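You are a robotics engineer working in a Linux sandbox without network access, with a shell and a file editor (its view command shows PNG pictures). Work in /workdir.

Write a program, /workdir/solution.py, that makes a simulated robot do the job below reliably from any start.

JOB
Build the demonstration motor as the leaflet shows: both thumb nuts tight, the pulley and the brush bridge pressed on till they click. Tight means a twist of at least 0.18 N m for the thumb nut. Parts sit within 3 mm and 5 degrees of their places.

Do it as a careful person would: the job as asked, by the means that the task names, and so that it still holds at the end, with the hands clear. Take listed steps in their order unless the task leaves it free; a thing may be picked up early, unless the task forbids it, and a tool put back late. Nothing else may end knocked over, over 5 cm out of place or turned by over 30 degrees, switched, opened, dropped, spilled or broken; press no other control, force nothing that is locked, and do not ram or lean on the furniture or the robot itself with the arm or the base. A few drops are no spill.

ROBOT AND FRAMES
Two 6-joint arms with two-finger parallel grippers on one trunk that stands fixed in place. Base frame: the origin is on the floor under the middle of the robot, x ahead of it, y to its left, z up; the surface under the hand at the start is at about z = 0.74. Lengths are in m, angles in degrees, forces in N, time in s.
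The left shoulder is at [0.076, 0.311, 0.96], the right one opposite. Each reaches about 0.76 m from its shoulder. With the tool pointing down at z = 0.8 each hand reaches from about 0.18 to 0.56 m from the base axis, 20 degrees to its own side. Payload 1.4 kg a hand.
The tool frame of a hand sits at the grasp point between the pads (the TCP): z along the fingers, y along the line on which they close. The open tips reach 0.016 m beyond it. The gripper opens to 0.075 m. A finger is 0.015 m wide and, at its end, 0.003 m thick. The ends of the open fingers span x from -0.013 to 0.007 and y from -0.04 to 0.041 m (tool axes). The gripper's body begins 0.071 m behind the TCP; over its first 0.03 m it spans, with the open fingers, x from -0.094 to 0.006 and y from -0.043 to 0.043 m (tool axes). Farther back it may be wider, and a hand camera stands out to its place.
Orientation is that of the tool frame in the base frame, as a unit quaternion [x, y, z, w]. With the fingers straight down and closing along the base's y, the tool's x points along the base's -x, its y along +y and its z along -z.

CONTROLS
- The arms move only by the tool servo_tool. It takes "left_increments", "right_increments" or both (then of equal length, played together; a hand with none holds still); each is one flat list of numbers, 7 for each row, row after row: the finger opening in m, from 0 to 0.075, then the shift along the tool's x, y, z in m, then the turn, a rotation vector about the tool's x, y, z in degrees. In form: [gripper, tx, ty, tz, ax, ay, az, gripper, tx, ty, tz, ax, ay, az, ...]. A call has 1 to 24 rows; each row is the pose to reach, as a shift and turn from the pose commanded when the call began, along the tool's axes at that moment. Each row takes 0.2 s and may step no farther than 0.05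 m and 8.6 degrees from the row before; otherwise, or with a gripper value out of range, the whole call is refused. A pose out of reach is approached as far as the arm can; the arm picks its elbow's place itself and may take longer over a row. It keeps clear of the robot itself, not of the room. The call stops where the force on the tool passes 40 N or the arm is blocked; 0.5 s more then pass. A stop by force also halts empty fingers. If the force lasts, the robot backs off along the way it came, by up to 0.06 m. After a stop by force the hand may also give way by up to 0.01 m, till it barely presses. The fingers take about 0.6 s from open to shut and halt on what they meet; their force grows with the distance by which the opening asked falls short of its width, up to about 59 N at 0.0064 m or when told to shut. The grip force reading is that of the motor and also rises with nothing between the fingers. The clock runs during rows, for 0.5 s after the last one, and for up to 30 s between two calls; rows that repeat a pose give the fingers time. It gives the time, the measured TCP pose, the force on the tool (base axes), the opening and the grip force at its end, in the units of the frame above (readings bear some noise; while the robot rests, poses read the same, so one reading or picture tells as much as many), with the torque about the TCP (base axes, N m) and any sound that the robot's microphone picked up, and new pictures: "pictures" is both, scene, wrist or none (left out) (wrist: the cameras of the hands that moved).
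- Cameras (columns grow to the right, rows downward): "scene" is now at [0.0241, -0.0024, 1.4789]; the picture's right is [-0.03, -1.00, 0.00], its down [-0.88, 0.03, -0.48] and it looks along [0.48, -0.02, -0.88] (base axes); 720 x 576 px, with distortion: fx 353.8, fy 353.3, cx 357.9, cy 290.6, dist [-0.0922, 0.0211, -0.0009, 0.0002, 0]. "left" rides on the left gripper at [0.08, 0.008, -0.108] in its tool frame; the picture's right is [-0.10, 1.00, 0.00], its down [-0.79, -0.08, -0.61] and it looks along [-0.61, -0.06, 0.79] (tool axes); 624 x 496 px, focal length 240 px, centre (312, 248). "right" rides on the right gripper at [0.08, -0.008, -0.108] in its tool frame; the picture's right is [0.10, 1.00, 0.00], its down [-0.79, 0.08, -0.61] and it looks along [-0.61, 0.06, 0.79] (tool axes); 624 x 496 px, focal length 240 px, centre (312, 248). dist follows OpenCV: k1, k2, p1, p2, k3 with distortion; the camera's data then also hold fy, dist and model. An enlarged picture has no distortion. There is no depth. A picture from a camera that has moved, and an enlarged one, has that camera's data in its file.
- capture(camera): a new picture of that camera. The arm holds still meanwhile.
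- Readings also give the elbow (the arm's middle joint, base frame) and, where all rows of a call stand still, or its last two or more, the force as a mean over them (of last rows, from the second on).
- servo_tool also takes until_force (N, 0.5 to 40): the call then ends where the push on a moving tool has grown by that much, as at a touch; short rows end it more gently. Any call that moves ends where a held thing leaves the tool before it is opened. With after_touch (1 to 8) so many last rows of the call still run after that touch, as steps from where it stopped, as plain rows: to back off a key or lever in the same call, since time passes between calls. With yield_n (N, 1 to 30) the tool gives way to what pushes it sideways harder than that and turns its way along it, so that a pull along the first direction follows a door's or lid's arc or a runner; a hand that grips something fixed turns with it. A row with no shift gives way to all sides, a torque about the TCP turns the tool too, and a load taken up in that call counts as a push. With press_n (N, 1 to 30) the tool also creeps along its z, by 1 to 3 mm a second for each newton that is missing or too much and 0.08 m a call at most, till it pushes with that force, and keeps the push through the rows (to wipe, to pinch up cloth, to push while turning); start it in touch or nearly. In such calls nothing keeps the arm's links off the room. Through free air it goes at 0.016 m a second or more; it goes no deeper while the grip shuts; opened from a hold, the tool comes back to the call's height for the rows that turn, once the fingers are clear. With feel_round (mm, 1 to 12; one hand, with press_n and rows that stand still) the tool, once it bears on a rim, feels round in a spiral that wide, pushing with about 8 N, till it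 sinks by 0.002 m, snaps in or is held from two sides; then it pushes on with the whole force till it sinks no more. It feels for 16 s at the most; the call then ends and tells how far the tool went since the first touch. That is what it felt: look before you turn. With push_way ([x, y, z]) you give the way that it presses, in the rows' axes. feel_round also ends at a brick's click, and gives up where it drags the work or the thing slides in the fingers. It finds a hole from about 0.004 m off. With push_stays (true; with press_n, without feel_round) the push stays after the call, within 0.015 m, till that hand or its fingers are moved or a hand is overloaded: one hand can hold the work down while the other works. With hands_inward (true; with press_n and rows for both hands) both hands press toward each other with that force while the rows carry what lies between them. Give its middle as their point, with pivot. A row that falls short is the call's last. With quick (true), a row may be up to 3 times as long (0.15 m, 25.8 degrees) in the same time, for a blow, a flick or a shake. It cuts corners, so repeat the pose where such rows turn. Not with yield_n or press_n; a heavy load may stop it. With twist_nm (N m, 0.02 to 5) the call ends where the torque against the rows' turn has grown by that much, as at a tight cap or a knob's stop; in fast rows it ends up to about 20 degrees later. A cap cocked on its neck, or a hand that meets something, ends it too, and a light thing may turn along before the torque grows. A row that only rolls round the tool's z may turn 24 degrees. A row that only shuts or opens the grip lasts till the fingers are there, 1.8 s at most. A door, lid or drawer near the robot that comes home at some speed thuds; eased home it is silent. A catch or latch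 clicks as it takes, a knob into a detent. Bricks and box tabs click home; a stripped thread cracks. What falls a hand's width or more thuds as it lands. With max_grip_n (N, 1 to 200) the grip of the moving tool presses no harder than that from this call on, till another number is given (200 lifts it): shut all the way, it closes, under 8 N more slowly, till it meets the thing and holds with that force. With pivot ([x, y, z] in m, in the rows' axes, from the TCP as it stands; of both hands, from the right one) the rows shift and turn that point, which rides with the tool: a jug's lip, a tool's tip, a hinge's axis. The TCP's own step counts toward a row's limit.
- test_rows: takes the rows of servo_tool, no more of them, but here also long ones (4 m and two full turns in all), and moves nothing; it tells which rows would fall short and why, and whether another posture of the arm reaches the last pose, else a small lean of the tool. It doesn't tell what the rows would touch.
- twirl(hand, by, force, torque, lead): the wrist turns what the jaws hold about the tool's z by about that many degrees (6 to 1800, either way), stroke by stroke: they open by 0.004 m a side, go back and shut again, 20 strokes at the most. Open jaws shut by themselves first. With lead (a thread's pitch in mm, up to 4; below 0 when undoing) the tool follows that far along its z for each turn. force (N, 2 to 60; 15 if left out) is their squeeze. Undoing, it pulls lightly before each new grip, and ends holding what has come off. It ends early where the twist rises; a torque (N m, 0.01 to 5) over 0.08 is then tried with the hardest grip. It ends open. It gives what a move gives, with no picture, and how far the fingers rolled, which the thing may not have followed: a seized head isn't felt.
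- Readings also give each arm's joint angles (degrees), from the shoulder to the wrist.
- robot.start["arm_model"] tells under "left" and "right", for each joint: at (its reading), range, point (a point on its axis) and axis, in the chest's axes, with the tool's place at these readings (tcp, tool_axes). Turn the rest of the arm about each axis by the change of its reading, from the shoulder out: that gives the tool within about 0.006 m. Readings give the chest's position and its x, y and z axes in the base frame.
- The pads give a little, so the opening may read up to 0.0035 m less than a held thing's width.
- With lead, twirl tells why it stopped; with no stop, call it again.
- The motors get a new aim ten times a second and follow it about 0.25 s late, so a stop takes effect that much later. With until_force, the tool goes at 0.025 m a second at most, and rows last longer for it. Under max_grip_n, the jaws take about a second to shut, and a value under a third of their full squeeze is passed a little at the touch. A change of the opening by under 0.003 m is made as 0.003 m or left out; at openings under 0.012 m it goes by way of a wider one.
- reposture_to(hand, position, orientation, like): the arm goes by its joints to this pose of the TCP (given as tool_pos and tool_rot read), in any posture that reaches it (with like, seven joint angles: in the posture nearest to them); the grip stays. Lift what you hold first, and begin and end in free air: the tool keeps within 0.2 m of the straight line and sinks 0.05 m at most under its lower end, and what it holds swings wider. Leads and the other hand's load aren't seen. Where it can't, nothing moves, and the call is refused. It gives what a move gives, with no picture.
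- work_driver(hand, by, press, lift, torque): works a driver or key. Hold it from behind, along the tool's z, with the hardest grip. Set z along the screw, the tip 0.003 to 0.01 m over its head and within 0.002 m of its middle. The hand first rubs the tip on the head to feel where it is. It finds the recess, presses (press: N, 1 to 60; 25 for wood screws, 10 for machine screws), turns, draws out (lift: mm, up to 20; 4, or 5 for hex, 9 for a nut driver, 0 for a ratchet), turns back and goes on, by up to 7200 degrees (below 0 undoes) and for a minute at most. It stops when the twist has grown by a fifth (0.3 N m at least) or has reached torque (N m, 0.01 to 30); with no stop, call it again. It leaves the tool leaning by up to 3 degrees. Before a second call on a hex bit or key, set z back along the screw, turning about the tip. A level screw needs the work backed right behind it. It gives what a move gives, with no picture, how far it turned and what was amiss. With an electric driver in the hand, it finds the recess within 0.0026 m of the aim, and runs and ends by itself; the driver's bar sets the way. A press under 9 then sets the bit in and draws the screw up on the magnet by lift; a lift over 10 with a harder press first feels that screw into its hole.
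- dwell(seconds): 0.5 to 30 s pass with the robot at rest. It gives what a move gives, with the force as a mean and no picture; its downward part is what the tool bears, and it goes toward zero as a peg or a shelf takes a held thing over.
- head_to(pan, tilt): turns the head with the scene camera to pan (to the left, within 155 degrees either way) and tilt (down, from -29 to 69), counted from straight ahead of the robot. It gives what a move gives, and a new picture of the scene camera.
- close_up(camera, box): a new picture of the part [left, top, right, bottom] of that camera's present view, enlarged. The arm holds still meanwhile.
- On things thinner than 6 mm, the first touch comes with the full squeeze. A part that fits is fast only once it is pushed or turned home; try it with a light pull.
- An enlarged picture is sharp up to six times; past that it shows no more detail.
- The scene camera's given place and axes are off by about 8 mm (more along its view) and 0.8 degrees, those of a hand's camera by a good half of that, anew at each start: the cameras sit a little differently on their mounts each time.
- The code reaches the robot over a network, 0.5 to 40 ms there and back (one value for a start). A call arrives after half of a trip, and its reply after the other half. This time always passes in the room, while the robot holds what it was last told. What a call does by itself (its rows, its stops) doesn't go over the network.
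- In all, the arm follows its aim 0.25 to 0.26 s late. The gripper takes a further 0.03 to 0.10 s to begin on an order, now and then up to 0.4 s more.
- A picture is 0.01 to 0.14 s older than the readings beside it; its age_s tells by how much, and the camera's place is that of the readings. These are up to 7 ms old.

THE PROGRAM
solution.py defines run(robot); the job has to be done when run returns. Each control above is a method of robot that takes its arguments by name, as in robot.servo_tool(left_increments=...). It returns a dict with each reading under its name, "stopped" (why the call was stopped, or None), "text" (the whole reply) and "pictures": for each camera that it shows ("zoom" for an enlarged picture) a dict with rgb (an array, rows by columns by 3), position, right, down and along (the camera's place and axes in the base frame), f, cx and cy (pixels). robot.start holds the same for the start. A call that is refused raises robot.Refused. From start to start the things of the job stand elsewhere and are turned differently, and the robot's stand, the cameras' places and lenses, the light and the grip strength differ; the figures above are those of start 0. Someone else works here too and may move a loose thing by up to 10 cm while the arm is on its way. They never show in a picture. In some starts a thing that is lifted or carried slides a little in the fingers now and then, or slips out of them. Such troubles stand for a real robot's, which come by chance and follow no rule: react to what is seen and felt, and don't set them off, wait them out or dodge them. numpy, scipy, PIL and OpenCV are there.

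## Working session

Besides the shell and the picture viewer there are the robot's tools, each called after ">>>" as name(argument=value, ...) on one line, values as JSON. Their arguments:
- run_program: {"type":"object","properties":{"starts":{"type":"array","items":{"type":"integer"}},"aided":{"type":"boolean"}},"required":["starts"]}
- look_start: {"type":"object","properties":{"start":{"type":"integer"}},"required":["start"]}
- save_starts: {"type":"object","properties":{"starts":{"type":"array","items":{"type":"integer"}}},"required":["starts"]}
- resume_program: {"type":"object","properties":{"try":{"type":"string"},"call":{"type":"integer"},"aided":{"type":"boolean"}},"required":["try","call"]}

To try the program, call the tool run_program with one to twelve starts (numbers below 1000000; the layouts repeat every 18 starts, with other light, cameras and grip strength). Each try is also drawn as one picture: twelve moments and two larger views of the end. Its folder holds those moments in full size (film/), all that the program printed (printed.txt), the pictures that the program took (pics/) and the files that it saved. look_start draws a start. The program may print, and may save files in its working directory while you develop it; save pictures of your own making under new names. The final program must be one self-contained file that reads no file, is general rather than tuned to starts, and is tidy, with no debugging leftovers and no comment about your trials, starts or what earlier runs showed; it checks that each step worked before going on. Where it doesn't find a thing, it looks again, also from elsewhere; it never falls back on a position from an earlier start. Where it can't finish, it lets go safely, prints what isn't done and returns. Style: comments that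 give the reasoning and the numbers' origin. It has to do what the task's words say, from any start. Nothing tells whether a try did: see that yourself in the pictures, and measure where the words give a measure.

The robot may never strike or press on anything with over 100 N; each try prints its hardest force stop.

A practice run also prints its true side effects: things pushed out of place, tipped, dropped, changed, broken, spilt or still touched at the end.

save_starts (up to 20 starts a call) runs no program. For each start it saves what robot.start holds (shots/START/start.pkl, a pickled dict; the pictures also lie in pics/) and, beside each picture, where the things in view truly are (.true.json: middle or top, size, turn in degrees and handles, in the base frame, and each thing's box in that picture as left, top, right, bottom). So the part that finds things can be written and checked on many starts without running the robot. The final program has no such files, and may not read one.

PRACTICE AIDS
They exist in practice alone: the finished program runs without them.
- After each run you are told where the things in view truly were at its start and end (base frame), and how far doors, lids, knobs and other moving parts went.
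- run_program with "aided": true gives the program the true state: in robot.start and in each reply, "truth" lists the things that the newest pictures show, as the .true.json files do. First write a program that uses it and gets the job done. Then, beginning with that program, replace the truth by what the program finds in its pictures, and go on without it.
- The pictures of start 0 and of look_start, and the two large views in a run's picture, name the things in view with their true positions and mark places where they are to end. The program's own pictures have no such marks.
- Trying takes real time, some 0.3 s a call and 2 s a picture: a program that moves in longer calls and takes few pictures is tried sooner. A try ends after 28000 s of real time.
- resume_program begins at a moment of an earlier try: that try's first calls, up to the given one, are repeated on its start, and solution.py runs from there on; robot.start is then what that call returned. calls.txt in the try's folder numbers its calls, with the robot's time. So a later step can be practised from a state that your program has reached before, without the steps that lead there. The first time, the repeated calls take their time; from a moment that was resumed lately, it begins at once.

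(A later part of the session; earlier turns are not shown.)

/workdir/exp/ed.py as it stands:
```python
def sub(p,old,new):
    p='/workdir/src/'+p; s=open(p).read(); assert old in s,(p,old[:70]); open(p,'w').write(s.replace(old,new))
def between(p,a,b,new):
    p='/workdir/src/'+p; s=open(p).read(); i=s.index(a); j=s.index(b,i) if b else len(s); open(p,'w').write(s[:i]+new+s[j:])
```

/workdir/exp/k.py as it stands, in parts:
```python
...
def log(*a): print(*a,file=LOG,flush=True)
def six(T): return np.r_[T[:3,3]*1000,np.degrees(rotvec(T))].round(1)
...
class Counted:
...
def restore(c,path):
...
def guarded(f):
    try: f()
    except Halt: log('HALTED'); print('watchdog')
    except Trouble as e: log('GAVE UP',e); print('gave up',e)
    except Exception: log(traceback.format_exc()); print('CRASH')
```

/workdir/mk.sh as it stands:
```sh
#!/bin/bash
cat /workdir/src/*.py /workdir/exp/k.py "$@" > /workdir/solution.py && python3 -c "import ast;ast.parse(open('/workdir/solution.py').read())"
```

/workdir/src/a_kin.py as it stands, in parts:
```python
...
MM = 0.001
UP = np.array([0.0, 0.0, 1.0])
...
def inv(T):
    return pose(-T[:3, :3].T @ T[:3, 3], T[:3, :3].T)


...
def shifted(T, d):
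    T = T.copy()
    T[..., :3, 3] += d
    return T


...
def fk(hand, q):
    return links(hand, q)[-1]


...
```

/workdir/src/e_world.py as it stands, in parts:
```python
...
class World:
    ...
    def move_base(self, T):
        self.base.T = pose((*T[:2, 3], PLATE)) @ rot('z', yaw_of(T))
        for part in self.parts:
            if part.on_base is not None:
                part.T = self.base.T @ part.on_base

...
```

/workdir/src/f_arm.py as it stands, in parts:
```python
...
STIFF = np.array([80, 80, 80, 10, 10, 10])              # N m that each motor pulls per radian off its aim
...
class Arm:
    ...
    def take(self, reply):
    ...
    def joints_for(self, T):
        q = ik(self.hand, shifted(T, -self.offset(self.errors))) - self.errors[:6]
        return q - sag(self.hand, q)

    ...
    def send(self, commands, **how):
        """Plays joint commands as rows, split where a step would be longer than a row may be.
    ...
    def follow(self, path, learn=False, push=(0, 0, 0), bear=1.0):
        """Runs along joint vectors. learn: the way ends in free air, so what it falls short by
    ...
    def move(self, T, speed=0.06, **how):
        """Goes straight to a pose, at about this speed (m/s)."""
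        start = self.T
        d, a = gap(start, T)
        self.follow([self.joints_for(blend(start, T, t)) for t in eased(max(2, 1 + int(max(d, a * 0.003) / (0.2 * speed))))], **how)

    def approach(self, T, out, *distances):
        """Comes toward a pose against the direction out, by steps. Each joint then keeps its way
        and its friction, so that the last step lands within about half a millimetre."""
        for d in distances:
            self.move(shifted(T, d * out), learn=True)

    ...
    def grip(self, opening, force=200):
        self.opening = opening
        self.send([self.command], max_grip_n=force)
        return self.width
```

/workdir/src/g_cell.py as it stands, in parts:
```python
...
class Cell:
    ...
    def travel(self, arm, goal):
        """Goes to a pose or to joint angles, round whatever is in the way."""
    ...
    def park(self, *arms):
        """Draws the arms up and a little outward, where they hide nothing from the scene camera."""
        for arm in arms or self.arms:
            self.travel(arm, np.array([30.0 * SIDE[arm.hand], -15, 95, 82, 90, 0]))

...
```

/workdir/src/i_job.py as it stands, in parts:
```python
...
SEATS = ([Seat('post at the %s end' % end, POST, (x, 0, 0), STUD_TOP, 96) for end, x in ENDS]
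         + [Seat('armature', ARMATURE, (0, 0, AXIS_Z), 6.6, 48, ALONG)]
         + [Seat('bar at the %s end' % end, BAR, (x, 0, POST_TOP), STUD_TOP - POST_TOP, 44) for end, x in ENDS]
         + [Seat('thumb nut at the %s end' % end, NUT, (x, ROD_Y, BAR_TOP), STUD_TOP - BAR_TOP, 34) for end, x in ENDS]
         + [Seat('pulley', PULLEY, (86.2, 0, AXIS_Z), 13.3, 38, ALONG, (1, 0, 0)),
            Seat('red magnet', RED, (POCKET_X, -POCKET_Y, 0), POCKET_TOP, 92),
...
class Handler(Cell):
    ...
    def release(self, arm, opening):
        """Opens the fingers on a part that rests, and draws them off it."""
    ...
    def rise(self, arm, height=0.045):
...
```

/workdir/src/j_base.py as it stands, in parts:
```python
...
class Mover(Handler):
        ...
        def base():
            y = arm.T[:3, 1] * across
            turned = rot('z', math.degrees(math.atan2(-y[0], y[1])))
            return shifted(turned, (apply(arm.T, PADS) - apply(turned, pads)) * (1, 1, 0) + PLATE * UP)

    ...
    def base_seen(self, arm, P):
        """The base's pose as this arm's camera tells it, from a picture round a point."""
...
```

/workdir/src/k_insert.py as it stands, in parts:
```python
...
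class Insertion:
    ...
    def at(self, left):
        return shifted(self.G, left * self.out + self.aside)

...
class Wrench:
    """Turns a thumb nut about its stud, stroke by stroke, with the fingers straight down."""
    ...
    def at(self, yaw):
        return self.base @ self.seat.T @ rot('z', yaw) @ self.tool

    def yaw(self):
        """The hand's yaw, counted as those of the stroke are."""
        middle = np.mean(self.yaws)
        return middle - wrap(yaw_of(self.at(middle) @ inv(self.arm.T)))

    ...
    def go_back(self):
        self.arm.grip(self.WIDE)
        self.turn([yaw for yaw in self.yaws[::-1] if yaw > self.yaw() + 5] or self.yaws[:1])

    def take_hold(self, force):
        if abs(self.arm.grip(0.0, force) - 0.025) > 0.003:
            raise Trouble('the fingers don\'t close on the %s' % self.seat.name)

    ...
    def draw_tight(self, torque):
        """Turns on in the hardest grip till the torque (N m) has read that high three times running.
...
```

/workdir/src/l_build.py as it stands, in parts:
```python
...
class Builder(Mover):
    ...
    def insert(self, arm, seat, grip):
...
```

```bash
cd /workdir; ./lg 023_start0 . 400 | grep -v '_held\|_base\|  *turn' | cut -c1-140
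```

```text
 feed 0 [ 3.8 0.1 -0.4 0.1 -0.4 0. ] [ 3.1 0.1 -1. ]
 feed 0 [ 0.3 0.4 -0.6 0. -0.2 0.1] [2.3 1.2 0.2]
 press 4 [-3.9 0.6 0.3 0.1 0.6 0. ] [ 7.1 0.5 -1. ] False
 press 6 [-5.8 -0. -0.2 0.3 0.2 -0.4] [ 7.3 0. -0.1] False
 squeeze 25 0.0382 False [ 0.2 -1.6 -0. 0.2 -0.3 -0.3]
 squeeze 45 0.0374 False [ 0.1 -1.6 -0.1 0.3 -0.3 -0.4]
TROUBLE the pulley doesn't sit in its place
base 0.87 [ 0.8 -0.4 -0.1 -0. -0.1 0. ]
PLAN pulley 2.9 [('l', 90, 34, (0.4), (0.0)), ('l', -90, 34, (0.0), (0.5))] cpu 0.9
n002_sight pulley 0.89 0.002 [-0. -0.3 -0.7] [-2.6 -0.6 -0.3]
pick left pulley lean 90 w 32.8/34.0 [ 2. -0. 3.7 0.1 0.7 -0.4] drop 2.0 [-0.53 0.63 0.53]
RESYNC left [-0.4 0. -0.2 -0.1 -0.1 -1.6] [ 0.68 -0.63 -0.34]
down [ 0.7 0.3 -1.7 -0.1 -0.1 -0.1] [-0.6 -1. 8.3]
PLAN pulley 1.5 [('l', -90, 34, (0.0), (0.5))] cpu 0.3
n005_sight pulley 0.85 0.002 [-0.1 0. -0.3] [ 1.3 -1.6 0.2]
pick left pulley lean -90 w 32.0/34.0 [ 0. -0.5 0.2 0.4 0.1 0.2] drop 1.7 [ 0.27 -0.01 0.34]
RESYNC left [-0. -1.1 2. -0.7 -0.1 0.2] [-1.9 0.9 0.1]
lined [17.7 -0.5 -0.3 -0.2 0. -0.1]
 feed 0 [11.9 0.2 -1.8 -0. 0.3 0.1] [ 1.5 -0.2 0.3]
 feed 1 [10.6 -0.2 -0.4 -0.3 -0.7 0.2] [ 4.1 -0.9 -0.1]
 feed (0, 0) 2 [10.5 -0.8 -0.4 -0.3 -0.8 0.4] [ 2.1 -0.7 -1.2]
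 feed look 0 [10.1 -0.1 0.1 -0.2 -0. -0. ] [ 2.2 -0.2 0.7]
 feed 0 [ 5.2 0. -0.3 -0.1 0.1 -0. ] [ 3.2 -1.3 -0.2]
 feed 0 [ 0.7 0.1 0.2 -0.2 -0. -0. ] [ 2.2 -1.1 -0.6]
 press 4 [-1.8 0.2 0.6 -0.2 0.1 -0. ] [ 6.3 -1.2 0.3] False
 press 6 [-2.6 0.4 0.3 -0.2 -0.1 -0. ] [ 8.5 -1.2 0.6] False
 SAYS 102 servo_tool ['heard: snap']
 squeeze 25 0.0382 True [-1. -1.2 -0.5 0.3 -0.4 -0.4]
n015_seated pulley 0.77 138 [-0.6 0. 0.4] [-0.3 -0.1 -0.4]
 T pulley [('motor base', [0.349, 0.042, 0.785], -4.0, 0), ('thumb nut', [0.281, 0.063, 0.831], 81.0, 0), ('thumb nut', [0.42, 0.053, 0.831]
 tight 0.32 1.03 -0.8 [0.3 0.3 1.5] [-0.9 0.9 -2.1] [-0.22 -0.1 0.13] w 23.4
 tight 0.32 1.08 -2.2 [-0.1 0.1 1.4] [ 0. -0.4 -1.1] [-0.05 0.06 0.11] w 23.4
 tight 0.32 1.19 -3.6 [-0.2 0.3 1.3] [ 0.3 -0.2 -2. ] [-0.03 0. 0.16] w 23.4
 tight 0.32 1.32 -4.8 [0.7 0.2 1.3] [-0.5 0.2 -0.6] [0.03 0.09 0.15] w 23.4
 tight 0.32 1.2 -6.2 [-0.5 0.2 1.5] [-1.9 0.2 -0.9] [-0.23 -0.04 0.15] w 23.4
 tight 0.32 1.19 -7.5 [0.7 0.4 1.5] [-0.7 0.3 -1.5] [-0.07 0.05 0.18] w 23.4
 tight 0.32 1.67 -8.2 [-0.1 0.5 1.5] [-1.1 -1.9 -2.4] [0.26 0.08 0.14] w 23.4
 tight 0.32 1.4 -9.8 [0.5 0.4 1.2] [-0.7 -0.5 -1.3] [0.24 0.11 0.18] w 23.4
 tight 0.32 1.83 -10.6 [0.7 0.4 1.3] [ 0.5 1. -0.4] [0.23 0.1 0.18] w 23.4
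 tight 0.32 1.59 -11.9 [0.7 0.4 1.3] [-1.2 -0.4 0. ] [0.24 0.09 0.17] w 23.4
 tight 0.32 1.71 -13.0 [0.7 0.4 1.3] [-0.4 0.7 0.9] [-0.02 -0.05 0.23] w 23.4
 tight 0.32 1.91 -13.7 [-0.1 0.5 1.2] [-1.6 1. -1.2] [-0.14 -0.02 0.22] w 23.4
 tight 0.32 1.74 -14.8 [0.6 0.1 1.3] [-1.2 1.9 -2.2] [-0.3 -0.11 0.3 ] w 23.4
 tight 0.32 1.83 -15.1 [0.5 0.1 1. ] [-1.2 0.6 -4.7] [-0.03 -0.01 0.26] w 23.4
 tight 0.32 1.9 -15.7 [0.5 0.1 1.3] [-1.3 -0.2 -0.4] [0.27 0.1 0.26] w 23.4
 tight 0.32 2.12 -16.2 [0.7 0.4 1.2] [-2.2 0.4 -1.1] [-0.02 -0.01 0.26] w 23.4
 tight 0.32 2.19 -16.8 [0.5 0.2 1.2] [-2.7 0.6 -0.2] [-0.12 -0.1 0.33] w 23.4
 tight 0.32 1.86 -17.4 [0.7 0.2 1.2] [-1. 0.6 -1.2] [0. 0.04 0.29] w 23.4
 tight 0.32 2.12 -17.7 [0.7 0.2 1.2] [-1.8 -0.2 -1.6] [0.07 0.03 0.31] w 23.4
 tight 0.32 2.27 -18.0 [0.7 0.2 1.2] [-1. -0.3 -1.7] [0.08 0. 0.26] w 23.4
 tight 0.32 2.38 -18.5 [0.5 0.1 1.1] [-0.9 0. -1.9] [0.04 0. 0.3 ] w 23.4
 tight 0.32 2.22 -19.2 [0.5 0.1 1.1] [-1.4 0.2 -1.3] [-0.12 0.04 0.32] w 23.4
 tight 0.32 2.2 -19.5 [0.6 0.1 1.2] [-0.1 1.2 -1.4] [-0.06 0.07 0.27] w 23.4
 tight 0.32 2.36 -20.0 [0.6 0.2 1.2] [-1.8 0.9 -3. ] [-0.06 0.06 0.35] w 23.4
 tight 0.32 2.28 -20.2 [0.5 0.3 1.2] [-1.5 -0.2 -3.2] [0.16 0.04 0.28] w 23.4
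 tight 0.32 2.38 -20.7 [0.6 0.2 1.2] [-1.2 0.3 -1.2] [0.06 0.02 0.31] w 23.4
 tight 0.32 2.42 -21.1 [0.8 0.5 1.5] [-3.2 2.6 -0.7] [-0.42 -0.28 0.47] w 23.4
 tight 0.32 1.88 -21.3 [ 0.6 -0.2 1.2] [-0.8 -0.8 -3.2] [-0.14 -0.04 0.27] w 23.4
 tight 0.32 2.29 -21.5 [ 0.5 -0.1 1.3] [-1.5 0. -3.6] [-0.08 -0.04 0.29] w 23.4
 tight 0.32 2.56 -21.8 [0.4 0. 1.3] [ 0.1 0.2 -2.5] [0.12 0.02 0.3 ] w 23.4
 tight 0.32 2.65 -22.2 [0.4 0. 1.2] [-0.2 -0.5 -2.9] [0.14 0.03 0.37] w 23.4
 tight 0.32 2.35 -22.5 [0.5 0.1 1.2] [-0.8 -1.2 -2.6] [0.12 0.01 0.31] w 23.4
 tight 0.32 2.64 -22.6 [0.5 0.2 1.3] [-1.9 -0.8 -3.7] [0.21 0.03 0.41] w 23.4
 tight 0.32 2.21 -22.9 [0.6 0.1 1.2] [-1.1 -0.7 -3.6] [0.21 0.03 0.31] w 23.4
 tight 0.32 2.25 -23.2 [0.5 0.1 1.3] [-0.1 0.1 -3.6] [0.02 0. 0.32] w 23.4
 tight 0.32 2.49 -23.4 [ 0.9 -0. 1.1] [-1.1 0. -4.5] [0.22 0.02 0.28] w 23.4
 tight 0.32 2.59 -23.8 [1. 0.4 1.4] [-1.1 -0.3 -1.3] [-0.05 -0.08 0.37] w 23.4
 tight 0.32 2.39 -24.1 [0.7 0.1 1.2] [-1.7 0.3 -5.1] [-0.01 -0.06 0.37] w 23.4
 tight 0.32 2.23 -24.3 [0.9 0.2 1.1] [-0.8 -1.1 -4.9] [ 0.17 -0.06 0.32] w 23.4
 tight 0.32 2.32 -24.6 [1. 0.3 1.4] [-1.6 -0.6 -0.9] [ 0.05 -0.03 0.33] w 23.4
 T [([0.281, 0.063, 0.831], 56.0), ([0.42, 0.053, 0.831], 40.0)]
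 tight 0.32 0.15 -2.0 [-0.4 -0. 0.7] [-1.3 1.1 0.9] [ 0.05 0.32 -0.06] w 23.8
 tight 0.32 -0.36 -4.8 [-1.2 -0.2 0.8] [-0.1 0.2 -0.2] [ 0.03 0.1 -0.04] w 23.4
 tight 0.32 0.44 -6.3 [0.5 0.4 0.6] [0.3 0.1 0.3] [-0.02 0.21 -0.01] w 23.0
 tight 0.32 1.59 -7.4 [-1.7 -0.2 0.6] [-3.2 0.2 -0.7] [ 0.03 -0.16 0.22] w 23.0
 tight 0.32 1.43 -8.4 [ 0.2 -0. 0.7] [-0.8 2.1 -0.9] [-0.05 0.03 0.23] w 23.0
 tight 0.32 1.87 -8.9 [-0.3 0.1 0.7] [-0.2 0. 0.4] [0.2 0.18 0.28] w 23.0
 tight 0.32 1.78 -9.5 [-0.4 -0.2 0.5] [ 0.5 -0.3 1.6] [0. 0.01 0.34] w 23.0
 tight 0.32 1.91 -9.6 [-0.5 -0.2 0.3] [ 1.6 -1.6 -0.4] [0.22 0.15 0.24] w 23.0
 tight 0.32 2.4 -9.9 [-0.2 -0.2 0.3] [-1.2 0.2 -2.6] [0.13 0.1 0.3 ] w 23.0
 tight 0.32 2.34 -10.5 [-0.3 -0.2 0.3] [-0.2 1.1 -3.2] [0.07 0.17 0.39] w 23.0
 tight 0.32 2.03 -10.7 [ 0. -0.1 0.7] [-0.4 0.7 1.1] [0.17 0.19 0.36] w 23.0
 tight 0.32 1.99 -10.9 [-0. -0.2 0.6] [-0.5 0.2 -0.1] [0.19 0.21 0.29] w 23.0
 tight 0.32 2.35 -11.0 [ 0. -0.1 0.6] [-0.7 -0.1 0.1] [0.1 0.19 0.35] w 23.0
 tight 0.32 2.27 -11.3 [-0.2 -0.1 0.7] [-0.2 0.4 0.7] [-0.01 0. 0.36] w 23.0
 tight 0.32 2.12 -11.5 [ 0.1 -0.2 0.7] [-0.2 0.7 0.3] [ 0.02 -0.01 0.35] w 23.0
 T [([0.281, 0.063, 0.831], 56.0), ([0.42, 0.053, 0.831], 38.0)]
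```

```bash
cd /workdir && python3 - <<'E'
import sys; sys.path.insert(0,'/workdir/exp')
from ed import *
between('k_insert.py','    def draw_tight(self, torque):',None,'''    def draw_tight(self, torque):
        """Turns on in the hardest grip till three readings of the twist average this torque (N m).
        Each step is so short that even a nut that stood fast would get only 0.12 N m more."""
        arm, twists = self.arm, [0, 0, 0]
        self.take_hold(200)
        aim = self.yaw()
        while len(twists) < 45 and aim > self.yaws[-1] and (len(twists) < 15 or max(twists[-6:]) > 0.08):
            aim -= math.degrees(np.clip(torque + 0.12 - max(arm.torque[2], np.mean(twists[-2:])), 0, 0.4) / STIFF[5])
            arm.follow([arm.joints_for(self.at(aim))])
            twists.append(arm.torque[2])
            log('  tight', torque, round(self.yaw() - aim, 2), round(self.yaw() - self.yaws[0], 1), six(inv(self.at(self.yaw())) @ arm.T)[:3], arm.force, arm.torque, 'w %.1f' % (arm.width / MM))
            if np.mean(twists[-3:]) > torque and min(twists[-3:]) > torque - 0.05:
                return True
        return False
''')
E
cat > exp/x.py <<'E'
def sync(a):
    T=fk(a.hand,a.command); q0=a.q; t=a.reply['time_s']
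    a.take(a.robot.reposture_to(hand=a.hand,position=[float(v) for v in T[:3,3]],orientation=[float(v) for v in Rotation.from_matrix(T[:3,:3]).as_quat()],like=a.reply[a.hand+'_joint angles']))
    log('  reposture moved',a.q-q0,'q-cmd',a.q-a.command,'dt',a.reply['time_s']-t,a.reply['stopped'],a.reply[a.hand+'_grip_width'])
def probe(a,tag):
    q=a.q.copy(); out=[]
    for k in (1,-1):
        a.send([a.command+k*3]); a.send([a.command-k*1.5,a.command-k*2.5,a.command-k*3,a.command-k*3]); out.append(a.q-a.command)
    log('  probe',tag,np.mean(out,0))
def run(robot):
    c=Builder(Counted(robot)); restore(c,'/workdir/runs/017_start0/cp_press_pulley.pkl')
    arm=[a for a in c.arms if a.load][0]; seat=SEATS[7]; base=c.world.base.T
    def go():
        part=arm.load; c.release(arm,0.05); part.on_base=seat.T; part.seat=seat; c.world.move_base(c.world.base.T); c.park()
        for a in c.arms:
            probe(a,'before'); sync(a); probe(a,'after'); a.command=a.command+np.array([1,-1,1,2,-2,2.]); probe(a,'off'); sync(a); probe(a,'after')
        for i,a in ((5,0),):
            a=c.arms[a]; w=Wrench(a,SEATS[i],c.world.base.T); a.grip(w.WIDE)
            c.travel(a,shifted(w.at(w.yaws[0]),0.035*UP)); w.base=c.base_seen(a,w.at(0)[:3,3]); a.approach(w.at(w.yaws[0]),UP,0.02,0.008,0)
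            for tq in (0.32,0.45,0.6,0.8):
                ok=w.draw_tight(tq); w.go_back(); a.move(shifted(a.T,0.03*UP)); r=a.robot.capture(camera=a.hand)
                log('  T',[(t['centre'],t['yaw']) for t in r['truth'] if t['name']=='thumb nut']); a.approach(w.at(w.yaws[0]),UP,0.008,0)
                if not ok: break
            c.rise(a)
        c.park()
    guarded(go)
E
./mk.sh exp/x.py
```

```text
(no output)
```

>>> resume_program(try="017_start0", call=656, aided=true)

```text
start 0: the program ran to its end; ended at 1118 s after 166 calls; force stops 0; side effects: none; picture: runs/024_start0/film.png
truly, at the start (base frame, m): motor base middle [0.413, -0.038, 0.785], turned 25.0 degrees; bearing post middle [0.325, 0.225, 0.773], turned 40.0 degrees; bearing bar middle [0.572, 0.262, 0.752], turned 141.0 degrees; bearing post middle [0.532, 0.169, 0.773], turned 141.0 degrees; bearing bar middle [0.453, 0.199, 0.752], turned -51.0 degrees; armature middle [0.327, -0.321, 0.776], turned 1.0 degrees; red magnet middle [0.403, -0.223, 0.781], turned -59.0 degrees; blue magnet middle [0.392, -0.351, 0.781], turned 8.0 degrees; thumb nut middle [0.457, 0.347, 0.753], turned 64.0 degrees; thumb nut middle [0.381, 0.19, 0.753], turned -25.0 degrees; pulley middle [0.566, -0.208, 0.747], turned 11.0 degrees; brush bridge middle [0.528, -0.424, 0.752], turned -51.0 degrees; armature board middle [0.397, -0.32, 0.759], turned -89.0 degrees; bearing board middle [0.443, 0.26, 0.743], turned -93.0 degrees
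truly, at the end (base frame, m): motor base middle [0.349, 0.042, 0.785], turned -4.0 degrees; bearing post middle [0.278, 0.047, 0.785], turned -4.0 degrees; bearing bar middle [0.419, 0.038, 0.818], turned 178.0 degrees; bearing post middle [0.419, 0.038, 0.785], turned 176.0 degrees; bearing bar middle [0.28, 0.047, 0.818], turned -4.0 degrees; armature middle [0.356, 0.042, 0.808], turned -94.0 degrees; red magnet middle [0.403, -0.223, 0.781], turned -59.0 degrees; blue magnet middle [0.392, -0.351, 0.781], turned 8.0 degrees; thumb nut middle [0.28, 0.063, 0.831], turned 35.0 degrees; thumb nut middle [0.42, 0.053, 0.831], turned 39.0 degrees; pulley middle [0.451, 0.036, 0.807], turned -105.0 degrees; brush bridge middle [0.528, -0.424, 0.752], turned -51.0 degrees; bearing board middle [0.443, 0.26, 0.743], turned -93.0 degrees; armature board middle [0.397, -0.32, 0.759], turned -89.0 degrees
gave up the left arm was stopped: stopped in row 2 (left hand): the held thing left the tool; the commanded pose is now the measured one
```

```bash
cd /workdir; ./lg 024_start0 . 400 | grep -v '_held\|_base\|  *turn' | sed -E 's/^ tight ([0-9.]+) (\S+) (\S+) .* (\S+) ?\] w.*/\3:\4/' | tr '\n' ' ' | sed 's/ probe/\n&/g; s/ T /\n&/g; s/ SAYS/\n&/g;s/ repos/\n&/g' | cut -c1-700
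```

```text
 probe before [-0.15 -1.31 0.9 0.56 -0.29 -0.94] 
 reposture moved [ 0.41 1.39 0.01 -0.04 0.49 1.09] q-cmd [-0.17 -0.22 0.27 0.1 -0.38 -0.41] dt 0.7999999999999545 None 0.048 
 probe after [0.08 0.1 0.01 0.15 0.07 0.08] 
 probe off [-1.04 1.22 -1.15 -1.82 2.04 -1.99] 
 reposture moved [ 1.02 -0.63 1.38 1.53 -1.26 1.91] q-cmd [-0.33 0.23 -0.24 -0.78 0.32 -0.37] dt 0.7999999999999545 None 0.048 
 probe after [ 0.01 0.05 0.08 -0.02 -0.02 0.04] 
 probe before [ 1.15 0. -0.29 0.51 0.97 1.12] 
 reposture moved [-0.59 -0.01 0.5 -0.14 -0.2 -0.44] q-cmd [ 0.46 -0.35 -0.19 -0.01 0.44 0.48] dt 0.7000000000000455 None 0.0499 
 probe after [0.13 0.05 0.11 0.11 0.21 0.28] 
 probe off [-1.02 1.07 -0.86 -2.03 1.98 -2.14] 
 reposture moved [ 1.07 -0.36 1.03 1.8 -1.23 2.12] q-cmd [-0.14 0.3 -0.33 -0.63 0.43 -0.28] dt 0.7000000000000455 None 0.0499 
 probe after [-0.33 0.04 0.1 0. -0.16 -0.13] -1.3:0.11 -2.8:0.1 -4.8:0.15 -6.7:0.18 -7.9:0.16 -9.7:0.2 -10.8:0.22 -12.2:0.2 -13.0:0.24 -13.8:0.23 -15.1:0.3 -15.5:0.24 -16.9:0.28 -17.7:0.32 -18.2:0.37 
 T [([0.281, 0.063, 0.831], 62.0), ([0.42, 0.053, 0.831], 39.0)] -1.0:0.16 -3.2:0.16 -5.8:0.08 -8.3:0.04 -11.3:-0.11 -13.0:-0.07 -14.7:0.15 -16.1:0.27 -17.6:0.3 -18.5:0.35 -19.6:0.37 -21.2:0.39 -21.7:0.4 -22.7:0.46 -23.4:0.42 -23.7:0.42 -24.6:0.46 -25.2:0.43 -25.9:0.49 
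 T [([0.281, 0.063, 0.831], 54.0), ([0.42, 0.053, 0.831], 39.0)] -0.3:0.29 -1.5:0.29 -4.2:0.38 -6.0:0.26 -9.0:0.26 -11.7:0.2 -14.6:0.17 -17.5:0.03 -19.7:0.04 -22.2:-0.07 -24.1:0.03 -25.2:0.14 -26.6:0.32 -27.8:0.54 -28.3:0.51 -29.4:0.58 -30.2:0.54 -30.9:0.58 -31.6:0.54 -32.3:0.53 -33.6:0.58 -34.1:0.62 -34.7:0.65 
 T [([0.281, 0.063, 0.831], 46.0), ([0.42, 0.053, 0.831], 39.0)] -0.4:0.35 -1.2:0.45 -3.1:0.47 -6.1:0.53 -8.4:0.4 -10.9:0.41 -13.6:0.4 -16.3:0.31 -18.6:0.26 -21.5:0.18 -24.2:0.11 -26.8:0. -29.8:-0.07 -31.8:-0.01 -33.1:0.12 -34.2:0.29 -35.3:0.46 -36.3:0.56 -37.8:0.67 -39.3:0.65 -40.6:0.73 -41.8:0.76 -42.3:0.8 -43.2:0.71 -44.0:0.78 -44.8:0.76 -45.9:0.76 -46.7:0.79 -47.5:0.71 -48.5:0.68 -49.8:0.66 -51.2:0.71 -52.7:0.66 -54.0:0.67 -55.7:0.64 -57.4:0.62 -59.2:0.62 -61.0:0.57 -63.4:0.49 
 SAYS 166 servo_tool ['stopped in row 2 (left hand): the held thing left the tool; the commanded pose is now the measured one'] STOPPED left stopped in row 2 (left hand): the held thing left the tool; the commanded pose is now the measured one GAVE UP the left arm was stopped: stopped in row 2 (left hand): the held thing left the tool; the commanded pose is now the measured one 
```

```bash
cd /workdir; ls; wc -l src/*.py exp/k.py exp/full.py exp/x.py; cat mk.sh; cat exp/k.py; cat exp/full.py
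```

```text
exp
lg
mk.sh
pics
runs
shots
solution.py
src
start0
   161 src/a_kin.py
   112 src/b_model.py
   186 src/c_parts.py
   243 src/d_vision.py
   279 src/e_world.py
   257 src/f_arm.py
   212 src/g_cell.py
   143 src/h_grasp.py
   256 src/i_job.py
   139 src/j_base.py
   190 src/k_insert.py
   276 src/l_build.py
    50 exp/k.py
     2 exp/full.py
    26 exp/x.py
  2532 total
#!/bin/bash
cat /workdir/src/*.py /workdir/exp/k.py "$@" > /workdir/solution.py && python3 -c "import ast;ast.parse(open('/workdir/solution.py').read())"
import time, pickle, os, traceback
np.set_printoptions(precision=2, suppress=True, linewidth=200)
LOG=open('log.txt','w'); T0=time.time(); WALL=2600
def log(*a): print(*a,file=LOG,flush=True)
def six(T): return np.r_[T[:3,3]*1000,np.degrees(rotvec(T))].round(1)
def keep(v,tag,extra=None):
    cv2.imwrite(tag+'.png',v.rgb[:,:,::-1]); pickle.dump(dict(f=v.f,cx=v.c[0]+.5,cy=v.c[1]+.5,position=v.T[:3,3],right=v.T[:3,0],down=v.T[:3,1],along=v.T[:3,2],r=extra),open(tag+'.pkl','wb'))
def down(p,yaw=0,tilt=0): return pose(p)@rot('z',yaw)@DOWN@rot('y',tilt)
NOTE=[0]
def note(tag,view,things,*a):
    NOTE[0]+=1; name='n%03d_%s'%(NOTE[0],tag); log(name,*a); keep(view,name,dict(things=[T for _,T in things],white=view.white,name=a[0]))
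    im=np.ascontiguousarray((255*(view.rgb[:,:,::-1]/255.)**0.7).astype(np.uint8))
    for sh,T in things[:1]:
        if T is not None:
            for u in in_sight(sh,T,view,things[1:])[1]: cv2.circle(im,tuple(int(x) for x in u*16),14,(0,255,0),-1,cv2.LINE_AA,4)
    cv2.imwrite(name+'.jpg',im)
class Halt(BaseException): pass
class Counted:
    def __init__(s,robot): s.r=robot; s.start=robot.start; s.n=0; s.Refused=robot.Refused; s.t=0
    def __getattr__(s,k):
        def f(**a):
            if time.time()-T0>WALL or os.path.exists('/workdir/STOP'): raise Halt()
            s.n+=1; r=getattr(s.r,k)(**a); s.t=r.get('time_s',s.t)
            x=[l for l in r.get('text','').split('\n') if l.strip() and 'joints allow' not in l and not l.startswith(('left_','right_','chest','head','time'))]
            if x and k not in('close_up','capture','head_to'): log('  SAYS',s.n,k,x)
            return r
        return f
def mark(c,tag):
    w=c.world; S=dict(levelled=c.levelled,white=c.white,scene=c.scene,table=w.table,boards=[(b.high,T) for b,T in w.boards],cradle=w.cradle and w.cradle[1],leaflet=w.leaflet and (w.leaflet[0].__dict__,w.leaflet[1]),base=w.base.T,
      parts=[(p.T,p.seat and SEATS.index(p.seat)) for p in w.parts],fastened=[p.fastened for p in w.parts],arms=[dict(errors=a.errors,opening=a.opening,bias=a.bias,command=a.command,strained=a.strained,white=a.white,grasp=a.grasp) for a in c.arms],
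      loads=[a.load and (w.parts.index(a.load),a.hold.__dict__) for a in c.arms],q=[a.q for a in c.arms])
    pickle.dump(S,open(f'cp_{tag}.pkl','wb')); log('CHECKPOINT',tag,'call',c.robot.n,'sim %.0f wall %.0f cpu %.0f'%(c.robot.t,time.time()-T0,time.process_time()))
def restore(c,path):
    S=pickle.load(open(path,'rb')); w=c.world; c.levelled,c.white,c.scene,w.table,w.base.T=S['levelled'],S['white'],S['scene'],S['table'],S['base']
    for h,T in S['boards']: b=Shape(10); b.box(-h[0]/MM,h[0]/MM,-h[1]/MM,h[1]/MM,0,6); w.boards.append((b.done(),T))
    if S['cradle'] is not None: w.cradle=CRADLE,S['cradle']
    if S['leaflet']: b=Shape(); b.__dict__=S['leaflet'][0]; w.leaflet=b,S['leaflet'][1]
    for p,(T,i) in zip(w.parts,S["parts"]): p.T=T; p.top=UP if T is None else T[:3,2]; p.seat=None if i is None else SEATS[i]; p.on_base=p.seat and p.seat.T
    for p,f in zip(w.parts,S.get('fastened',())): p.fastened=f
    w.walls=w.table[w.table[:,0]>-0.5]
    for a in c.arms: a.walls=w.walls
    for a,d in zip(c.arms,S['arms']): a.__dict__.update(d)
    for a,l in zip(c.arms,S.get('loads',())):
        if l: a.load=w.parts[l[0]]; a.load.held=True; a.hold=Hold(**l[1])
    return S
def guarded(f):
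    try: f()
    except Halt: log('HALTED'); print('watchdog')
    except Trouble as e: log('GAVE UP',e); print('gave up',e)
    except Exception: log(traceback.format_exc()); print('CRASH')
def run(robot):
    c=Builder(Counted(robot)); guarded(c.build)
```

```bash
cd /workdir; cat src/f_arm.py; cat exp/x.py
```

```text
# ---------------------------------------------------------------- the arms
# The numbers below were measured by comparing the readings with what the hand cameras saw.

GIVE = np.array([0, 0.089, 0.056, 0.5, 0.55, 0])        # degrees that each joint bends per N m
BAND = np.array([0.2, 0.62, 0.35, 0.3, 0.33, 0.27])     # degrees by which friction holds it back
BIAS = np.array([0, 0.05, -0.35, 0.05, 0, 0])           # degrees by which its aim must lead in any case
STIFF = np.array([80, 80, 80, 10, 10, 10])              # N m that each motor pulls per radian off its aim
# What differs from start to start: six joint offsets (degrees), the shift of the scene camera's
# frame against the arm's (mm), and the hand camera's shift (mm) and turn (degrees) on its mount.
ERRORS = np.r_[0.5, -0.9, 0, 0, 0, 0, [0] * 9]
ERROR_SPREAD = np.r_[1.3, 0.7, 0.9, 3, 2.5, 3, 10, 10, 4, [3.5] * 3, [0.5] * 3]
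MOUNT = {hand: pose((0.0797, 0.0078 * k, -0.1086)) @ rot('z', 90 + 5.6 * k) @ rot('x', -37.75) for hand, k in SIDE.items()}
OPEN = 0.075
PADS = np.array([0, 0, 0.008])                          # the middle of the fingertips' pads


class Trouble(Exception):
    """A step didn't go as planned."""


def joint_axes(frames):
    """A point on each joint's axis, and its direction."""
    shoulder, elbow, pitch, wrist, _ = frames
    return (np.array([apply(shoulder, (-SHOULDER_R, 0, 0))] + [T[:3, 3] for T in (shoulder, elbow, pitch, wrist, wrist)]),
            np.array([UP, shoulder[:3, 1], elbow[:3, 1], pitch[:3, 1], -wrist[:3, 0], -wrist[:3, 2]]))


def jacobian(hand, q, point=(0, 0, 0)):
    """How a point of the tool shifts (m) and turns (radians) for a radian of each joint."""
    frames = links(hand, q)
    places, axes = joint_axes(frames)
    return np.vstack([np.cross(axes, apply(frames[-1], point) - places).T, axes.T])


def sag(hand, q):
    """How far the joints bend under the arm's own weight, taken as five point masses (kg)."""
    shoulder, elbow, pitch, wrist, tcp = frames = links(hand, q)
    masses = np.array([apply(shoulder, (0, 0, 0.13)), apply(elbow, (0.13, 0, 0.05)), apply(pitch, (0, 0, -0.05)),
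                       wrist[:3, 3], apply(tcp, (-0.03, 0, -0.1))])
    places, axes = joint_axes(frames)
    borne = 9.81 * np.triu(np.tile([1.2, 1.0, 0.4, 0.3, 0.8], (6, 1)), -1)
    lever = borne @ masses - borne.sum(1, keepdims=True) * places
    return GIVE * (lever[:, 0] * axes[:, 1] - lever[:, 1] * axes[:, 0])


def small_pose(x):
    return pose(x[:3] * MM, turn(np.radians(x[3:])))


def eased(n):
    t = np.arange(1, n + 1) / n
    return 0.3 * t + 0.7 * t * t * (3 - 2 * t)


class Arm:
    """One arm. Its poses are true ones, in the frame of the scene camera; its joint angles are
    those that the motors read."""

    def __init__(self, robot, hand):
        self.robot, self.hand, self.errors = robot, hand, ERRORS.copy()
        self.opening, self.load, self.grasp = OPEN, None, None      # grasp: the load's pose in the tool
        self.hold, self.white, self.walls = None, None, []
        self.bias, self.clicked = BIAS, False
        self.take(robot.start)
        self.command, self.strained = self.q.copy(), np.zeros(6)

    def take(self, reply):
        self.reply = reply
        read = pose(reply[self.hand + '_tool_pos'], Rotation.from_quat(reply[self.hand + '_tool_rot']).as_matrix())
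        q, finer = joints_read(self.hand, reply), ik(self.hand, read)
        self.q = finer if np.abs(finer - q).max() < 0.5 else q
        self.width = reply[self.hand + '_grip_width']
        self.force = np.array(reply.get(self.hand + '_mean force', reply[self.hand + '_ft_force']))
        self.torque = np.array(reply[self.hand + '_torque'])
        heard = ' '.join(line for line in reply.get('text', '').splitlines() if line.startswith('heard'))
        self.clicked = (self.clicked or 'snap' in heard or 'click' in heard) and 'pop' not in heard

    def lose_load(self):
        self.load.T, self.load.held, self.load = None, False, None

    # ---- where the hand truly is

    def pose_at(self, q, errors=None, bent=None):
        errors = self.errors if errors is None else errors
        T = fk(self.hand, q + errors[:6] + (sag(self.hand, q) if bent is None else bent))
        return shifted(T, self.offset(errors))

    def offset(self, errors):
        """The joint offsets move the TCP least near this working posture."""
        key = errors[:9].tobytes()
        if getattr(self, 'offset_of', None) != key:
            q = ik(self.hand, pose((0.38, 0.3 * SIDE[self.hand], 0.8)) @ DOWN)
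            self.offset_of = key
            self.shift = (fk(self.hand, q) - fk(self.hand, q + errors[:6] + sag(self.hand, q)))[:3, 3] + errors[6:9] * MM
        return self.shift

    def joints_for(self, T):
        q = ik(self.hand, shifted(T, -self.offset(self.errors))) - self.errors[:6]
        return q - sag(self.hand, q)

    def leeway(self, T, q):
        """The degrees left to the joints' limits. Every 1.25 mm that the arm keeps from the robot's
        stand and the walls, beyond the first 12, count as one."""
        return np.minimum(slack(q), 800 * (berth(self.hand, T, q, self.walls) - 0.012))

    def spare(self, T):
        """The leeway at this pose, or at each of many."""
        return self.leeway(T, ik(self.hand, shifted(T, -self.offset(self.errors))) - self.errors[:6])

    def reaches(self, T, spare=2.0):
        return self.spare(T) > spare

    @property
    def T(self):
        return self.pose_at(self.q)

    @property
    def mount(self):
        return MOUNT[self.hand] @ small_pose(self.errors[9:])

    def shape(self, opening=None, camera=True):
        return make_hand(round((self.width if opening is None else opening) / MM) / 2, camera)

    def calibrate(self, sightings, fingers):
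        """Fits the errors to sightings, each (joints, a thing's pose in the camera's frame, its
        pose on the table), and to the fit of the fingers in the camera's frame."""
        bends = [sag(self.hand, q) for q, _, _ in sightings]

        def misses(x):
            mount, out = MOUNT[self.hand] @ small_pose(x[9:]), [(x - ERRORS) / ERROR_SPREAD]
            for (q, seen, true), bent in zip(sightings, bends):
                T = self.pose_at(q, x, bent) @ mount @ seen
                out += [(T[:3, 3] - true[:3, 3]) / 0.0008, np.degrees(rotvec(T @ inv(true))) / 0.3]
            if fingers is not None:
                T = mount @ fingers
                out += [T[:3, 3] / 0.0003, np.degrees(rotvec(T)) / 0.5]
            return np.concatenate(out)
        self.errors = least_squares(misses, self.errors, loss='soft_l1', f_scale=2, x_scale=ERROR_SPREAD).x
        return misses(self.errors)[len(ERRORS):]

    # ---- pictures

    def look(self, P=None, half=0.05, white=None):
        """A picture of the hand's camera: all of it, or enlarged to half (m) round a point."""
        camera = self.T @ self.mount
        if P is not None:
            X = apply(inv(camera), P)
            u, w = (312, 248) + 240 * X[:2] / max(X[2], 0.03), max(42, 240 * half / max(X[2], 0.03))
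            if w < 220:
                u = np.clip(u, (1.26 * w, w), (624 - 1.26 * w, 496 - w))
                box = [int(v) for v in (u[0] - 1.26 * w, u[1] - w, u[0] + 1.26 * w, u[1] + w)]
                return View(self.robot.close_up(camera=self.hand, box=box)['pictures']['zoom'], camera, white)
        return View(self.robot.capture(camera=self.hand)['pictures'][self.hand], camera, white)

    # ---- moving

    def strain(self, q, push=(0, 0, 0), bear=1.0):
        """How far the command must lead for the hand to bear that share of its load's weight and
        to push with a force (N) and perhaps a torque (N m) at the pads, in the base's axes."""
        torques = np.r_[push, 0, 0, 0][:6] @ jacobian(self.hand, q, PADS)
        if self.load:
            torques += 9.81 * self.load.kind.mass * bear * jacobian(self.hand, q, apply(self.grasp, self.load.kind.middle))[2]
        return np.degrees(torques / STIFF)

    def commands(self, path, push, bear):
        """The command for each joint vector of a path: it leads by what friction takes away."""
        at, way, out = self.q, np.zeros(6), []
        aim = np.clip(self.command - self.strained, at + self.bias - BAND, at + self.bias + BAND)
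        fading = self.strained - self.strain(at, push, bear)
        for i, q in enumerate(path):
            moves = np.abs(q - at) > 0.06
            way = np.where(moves, np.sign(q - at), way)
            aim, at = np.where(moves, q + self.bias + way * BAND, aim), np.where(moves, q, at)
            self.strained = self.strain(q, push, bear) + fading * max(0.0, 1 - (i + 1) / min(3, len(path)))
            out.append(aim + self.strained)
        return out, way

    def send(self, commands, **how):
        """Plays joint commands as rows, split where a step would be longer than a row may be.
        Returns why the arm was stopped, if it was."""
        steps, last, longer = [], self.command, 3 if how.get('quick') else 1
        for q in np.clip(commands, Q_LOW + (0, 0, FOREARM_BEND + 2, 0, 0, 0), Q_HIGH):
            d, a = gap(fk(self.hand, last), fk(self.hand, q))
            n = 1 + int(max(d / 0.044, a / 7.6) / longer)
            steps += [last + (q - last) * (i + 1) / n for i in range(n)]
            last = q
        for i in range(0, len(steps), 24):
            back, rows = inv(fk(self.hand, self.command)), []
            for q in steps[i:i + 24]:
                D = back @ fk(self.hand, q)
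                rows += [self.opening, *D[:3, 3], *np.degrees(rotvec(D))]
            self.take(self.robot.servo_tool(**{self.hand + '_increments': [float(v) for v in rows]}, **how))
            self.command, stopped = steps[i:i + 24][-1], self.reply['stopped']
            if stopped:
                log('STOPPED', self.hand, stopped)
                self.command, self.strained = self.q.copy(), np.zeros(6)
                if self.load and 'left the tool' in stopped:
                    self.lose_load()
                return stopped

    def follow(self, path, learn=False, push=(0, 0, 0), bear=1.0):
        """Runs along joint vectors. learn: the way ends in free air, so what it falls short by
        tells how far the commands must lead on a way that goes on like it."""
        if np.min(slack(np.array(path))) < min(-4, slack(self.q) - 2):
            raise Trouble('the way leaves the %s arm\'s reach' % self.hand)
        commands, way = self.commands(path, push, bear)
        stopped = self.send(commands + commands[-1:])
        if stopped:
            raise Trouble('the %s arm was stopped: %s' % (self.hand, stopped))
        if learn:
            self.bias = np.clip(self.bias + 0.5 * np.abs(way) * np.clip(path[-1] - self.q, -0.5, 0.5), BIAS - 0.8, BIAS + 0.8)

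    def swing(self, q0, q1):
        A, B = fk(self.hand, q0), fk(self.hand, q1)
        n = 1 + int(max(gap(A, B)[0] / 0.028, np.abs(q1 - q0).max() / 5))
        return [q0 + (q1 - q0) * t for t in eased(n)]

    def move(self, T, speed=0.06, **how):
        """Goes straight to a pose, at about this speed (m/s)."""
        start = self.T
        d, a = gap(start, T)
        self.follow([self.joints_for(blend(start, T, t)) for t in eased(max(2, 1 + int(max(d, a * 0.003) / (0.2 * speed))))], **how)

    def approach(self, T, out, *distances):
        """Comes toward a pose against the direction out, by steps. Each joint then keeps its way
        and its friction, so that the last step lands within about half a millimetre."""
        for d in distances:
            self.move(shifted(T, d * out), learn=True)

    def steer(self, T, point, out, least=0.0):
        """How far (m) a point of the tool lies beside its line through T along out, and the change
        of the joints that brings it there, by at least so much, and turns the tool right about that
        line. It falls mostly to the wrist, whose friction is the smallest."""
        u, v, _ = level(out)
        S, now = np.array([np.r_[u, 0, 0, 0], np.r_[v, 0, 0, 0], np.r_[0, 0, 0, out]]), self.T
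        J = S @ jacobian(self.hand, self.q, point)
        miss = S @ np.r_[apply(T, point) - apply(now, point), rotvec(T @ inv(now))]
        beside = math.hypot(*miss[:2])
        miss[:2] *= max(1.0, least / (beside + 1e-6))
        return beside, np.degrees((J / STIFF).T @ np.linalg.solve(J / STIFF @ J.T, miss))

    def wiggle(self, change, point, out, force, torque, easing):
        """Changes its command, and meanwhile eases its push by so much (N), lets a sideways force (N)
        circle once at a point of the tool and a torque (N m) swing about the direction out."""
        J, centre = jacobian(self.hand, self.q, point), self.command + change
        u, v, _ = level(out)
        wrenches = [np.r_[force * (math.cos(a) * u + math.sin(a) * v) + easing * math.sin(a / 3) * out, torque * math.sin(1.5 * a) * out]
                    for a in np.arange(1, 12) * np.pi / 4]
        if self.send([centre + np.degrees(w @ J / STIFF) for w in wrenches] + [centre]):
            raise Trouble('the %s arm was stopped' % self.hand)

    def grip(self, opening, force=200):
        self.opening = opening
        self.send([self.command], max_grip_n=force)
        return self.width
def sync(a):
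    T=fk(a.hand,a.command); q0=a.q; t=a.reply['time_s']
    a.take(a.robot.reposture_to(hand=a.hand,position=[float(v) for v in T[:3,3]],orientation=[float(v) for v in Rotation.from_matrix(T[:3,:3]).as_quat()],like=a.reply[a.hand+'_joint angles']))
    log('  reposture moved',a.q-q0,'q-cmd',a.q-a.command,'dt',a.reply['time_s']-t,a.reply['stopped'],a.reply[a.hand+'_grip_width'])
def probe(a,tag):
    q=a.q.copy(); out=[]
    for k in (1,-1):
        a.send([a.command+k*3]); a.send([a.command-k*1.5,a.command-k*2.5,a.command-k*3,a.command-k*3]); out.append(a.q-a.command)
    log('  probe',tag,np.mean(out,0))
def run(robot):
    c=Builder(Counted(robot)); restore(c,'/workdir/runs/017_start0/cp_press_pulley.pkl')
    arm=[a for a in c.arms if a.load][0]; seat=SEATS[7]; base=c.world.base.T
    def go():
        part=arm.load; c.release(arm,0.05); part.on_base=seat.T; part.seat=seat; c.world.move_base(c.world.base.T); c.park()
        for a in c.arms:
            probe(a,'before'); sync(a); probe(a,'after'); a.command=a.command+np.array([1,-1,1,2,-2,2.]); probe(a,'off'); sync(a); probe(a,'after')
        for i,a in ((5,0),):
            a=c.arms[a]; w=Wrench(a,SEATS[i],c.world.base.T); a.grip(w.WIDE)
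            c.travel(a,shifted(w.at(w.yaws[0]),0.035*UP)); w.base=c.base_seen(a,w.at(0)[:3,3]); a.approach(w.at(w.yaws[0]),UP,0.02,0.008,0)
            for tq in (0.32,0.45,0.6,0.8):
                ok=w.draw_tight(tq); w.go_back(); a.move(shifted(a.T,0.03*UP)); r=a.robot.capture(camera=a.hand)
                log('  T',[(t['centre'],t['yaw']) for t in r['truth'] if t['name']=='thumb nut']); a.approach(w.at(w.yaws[0]),UP,0.008,0)
                if not ok: break
            c.rise(a)
        c.park()
    guarded(go)
```

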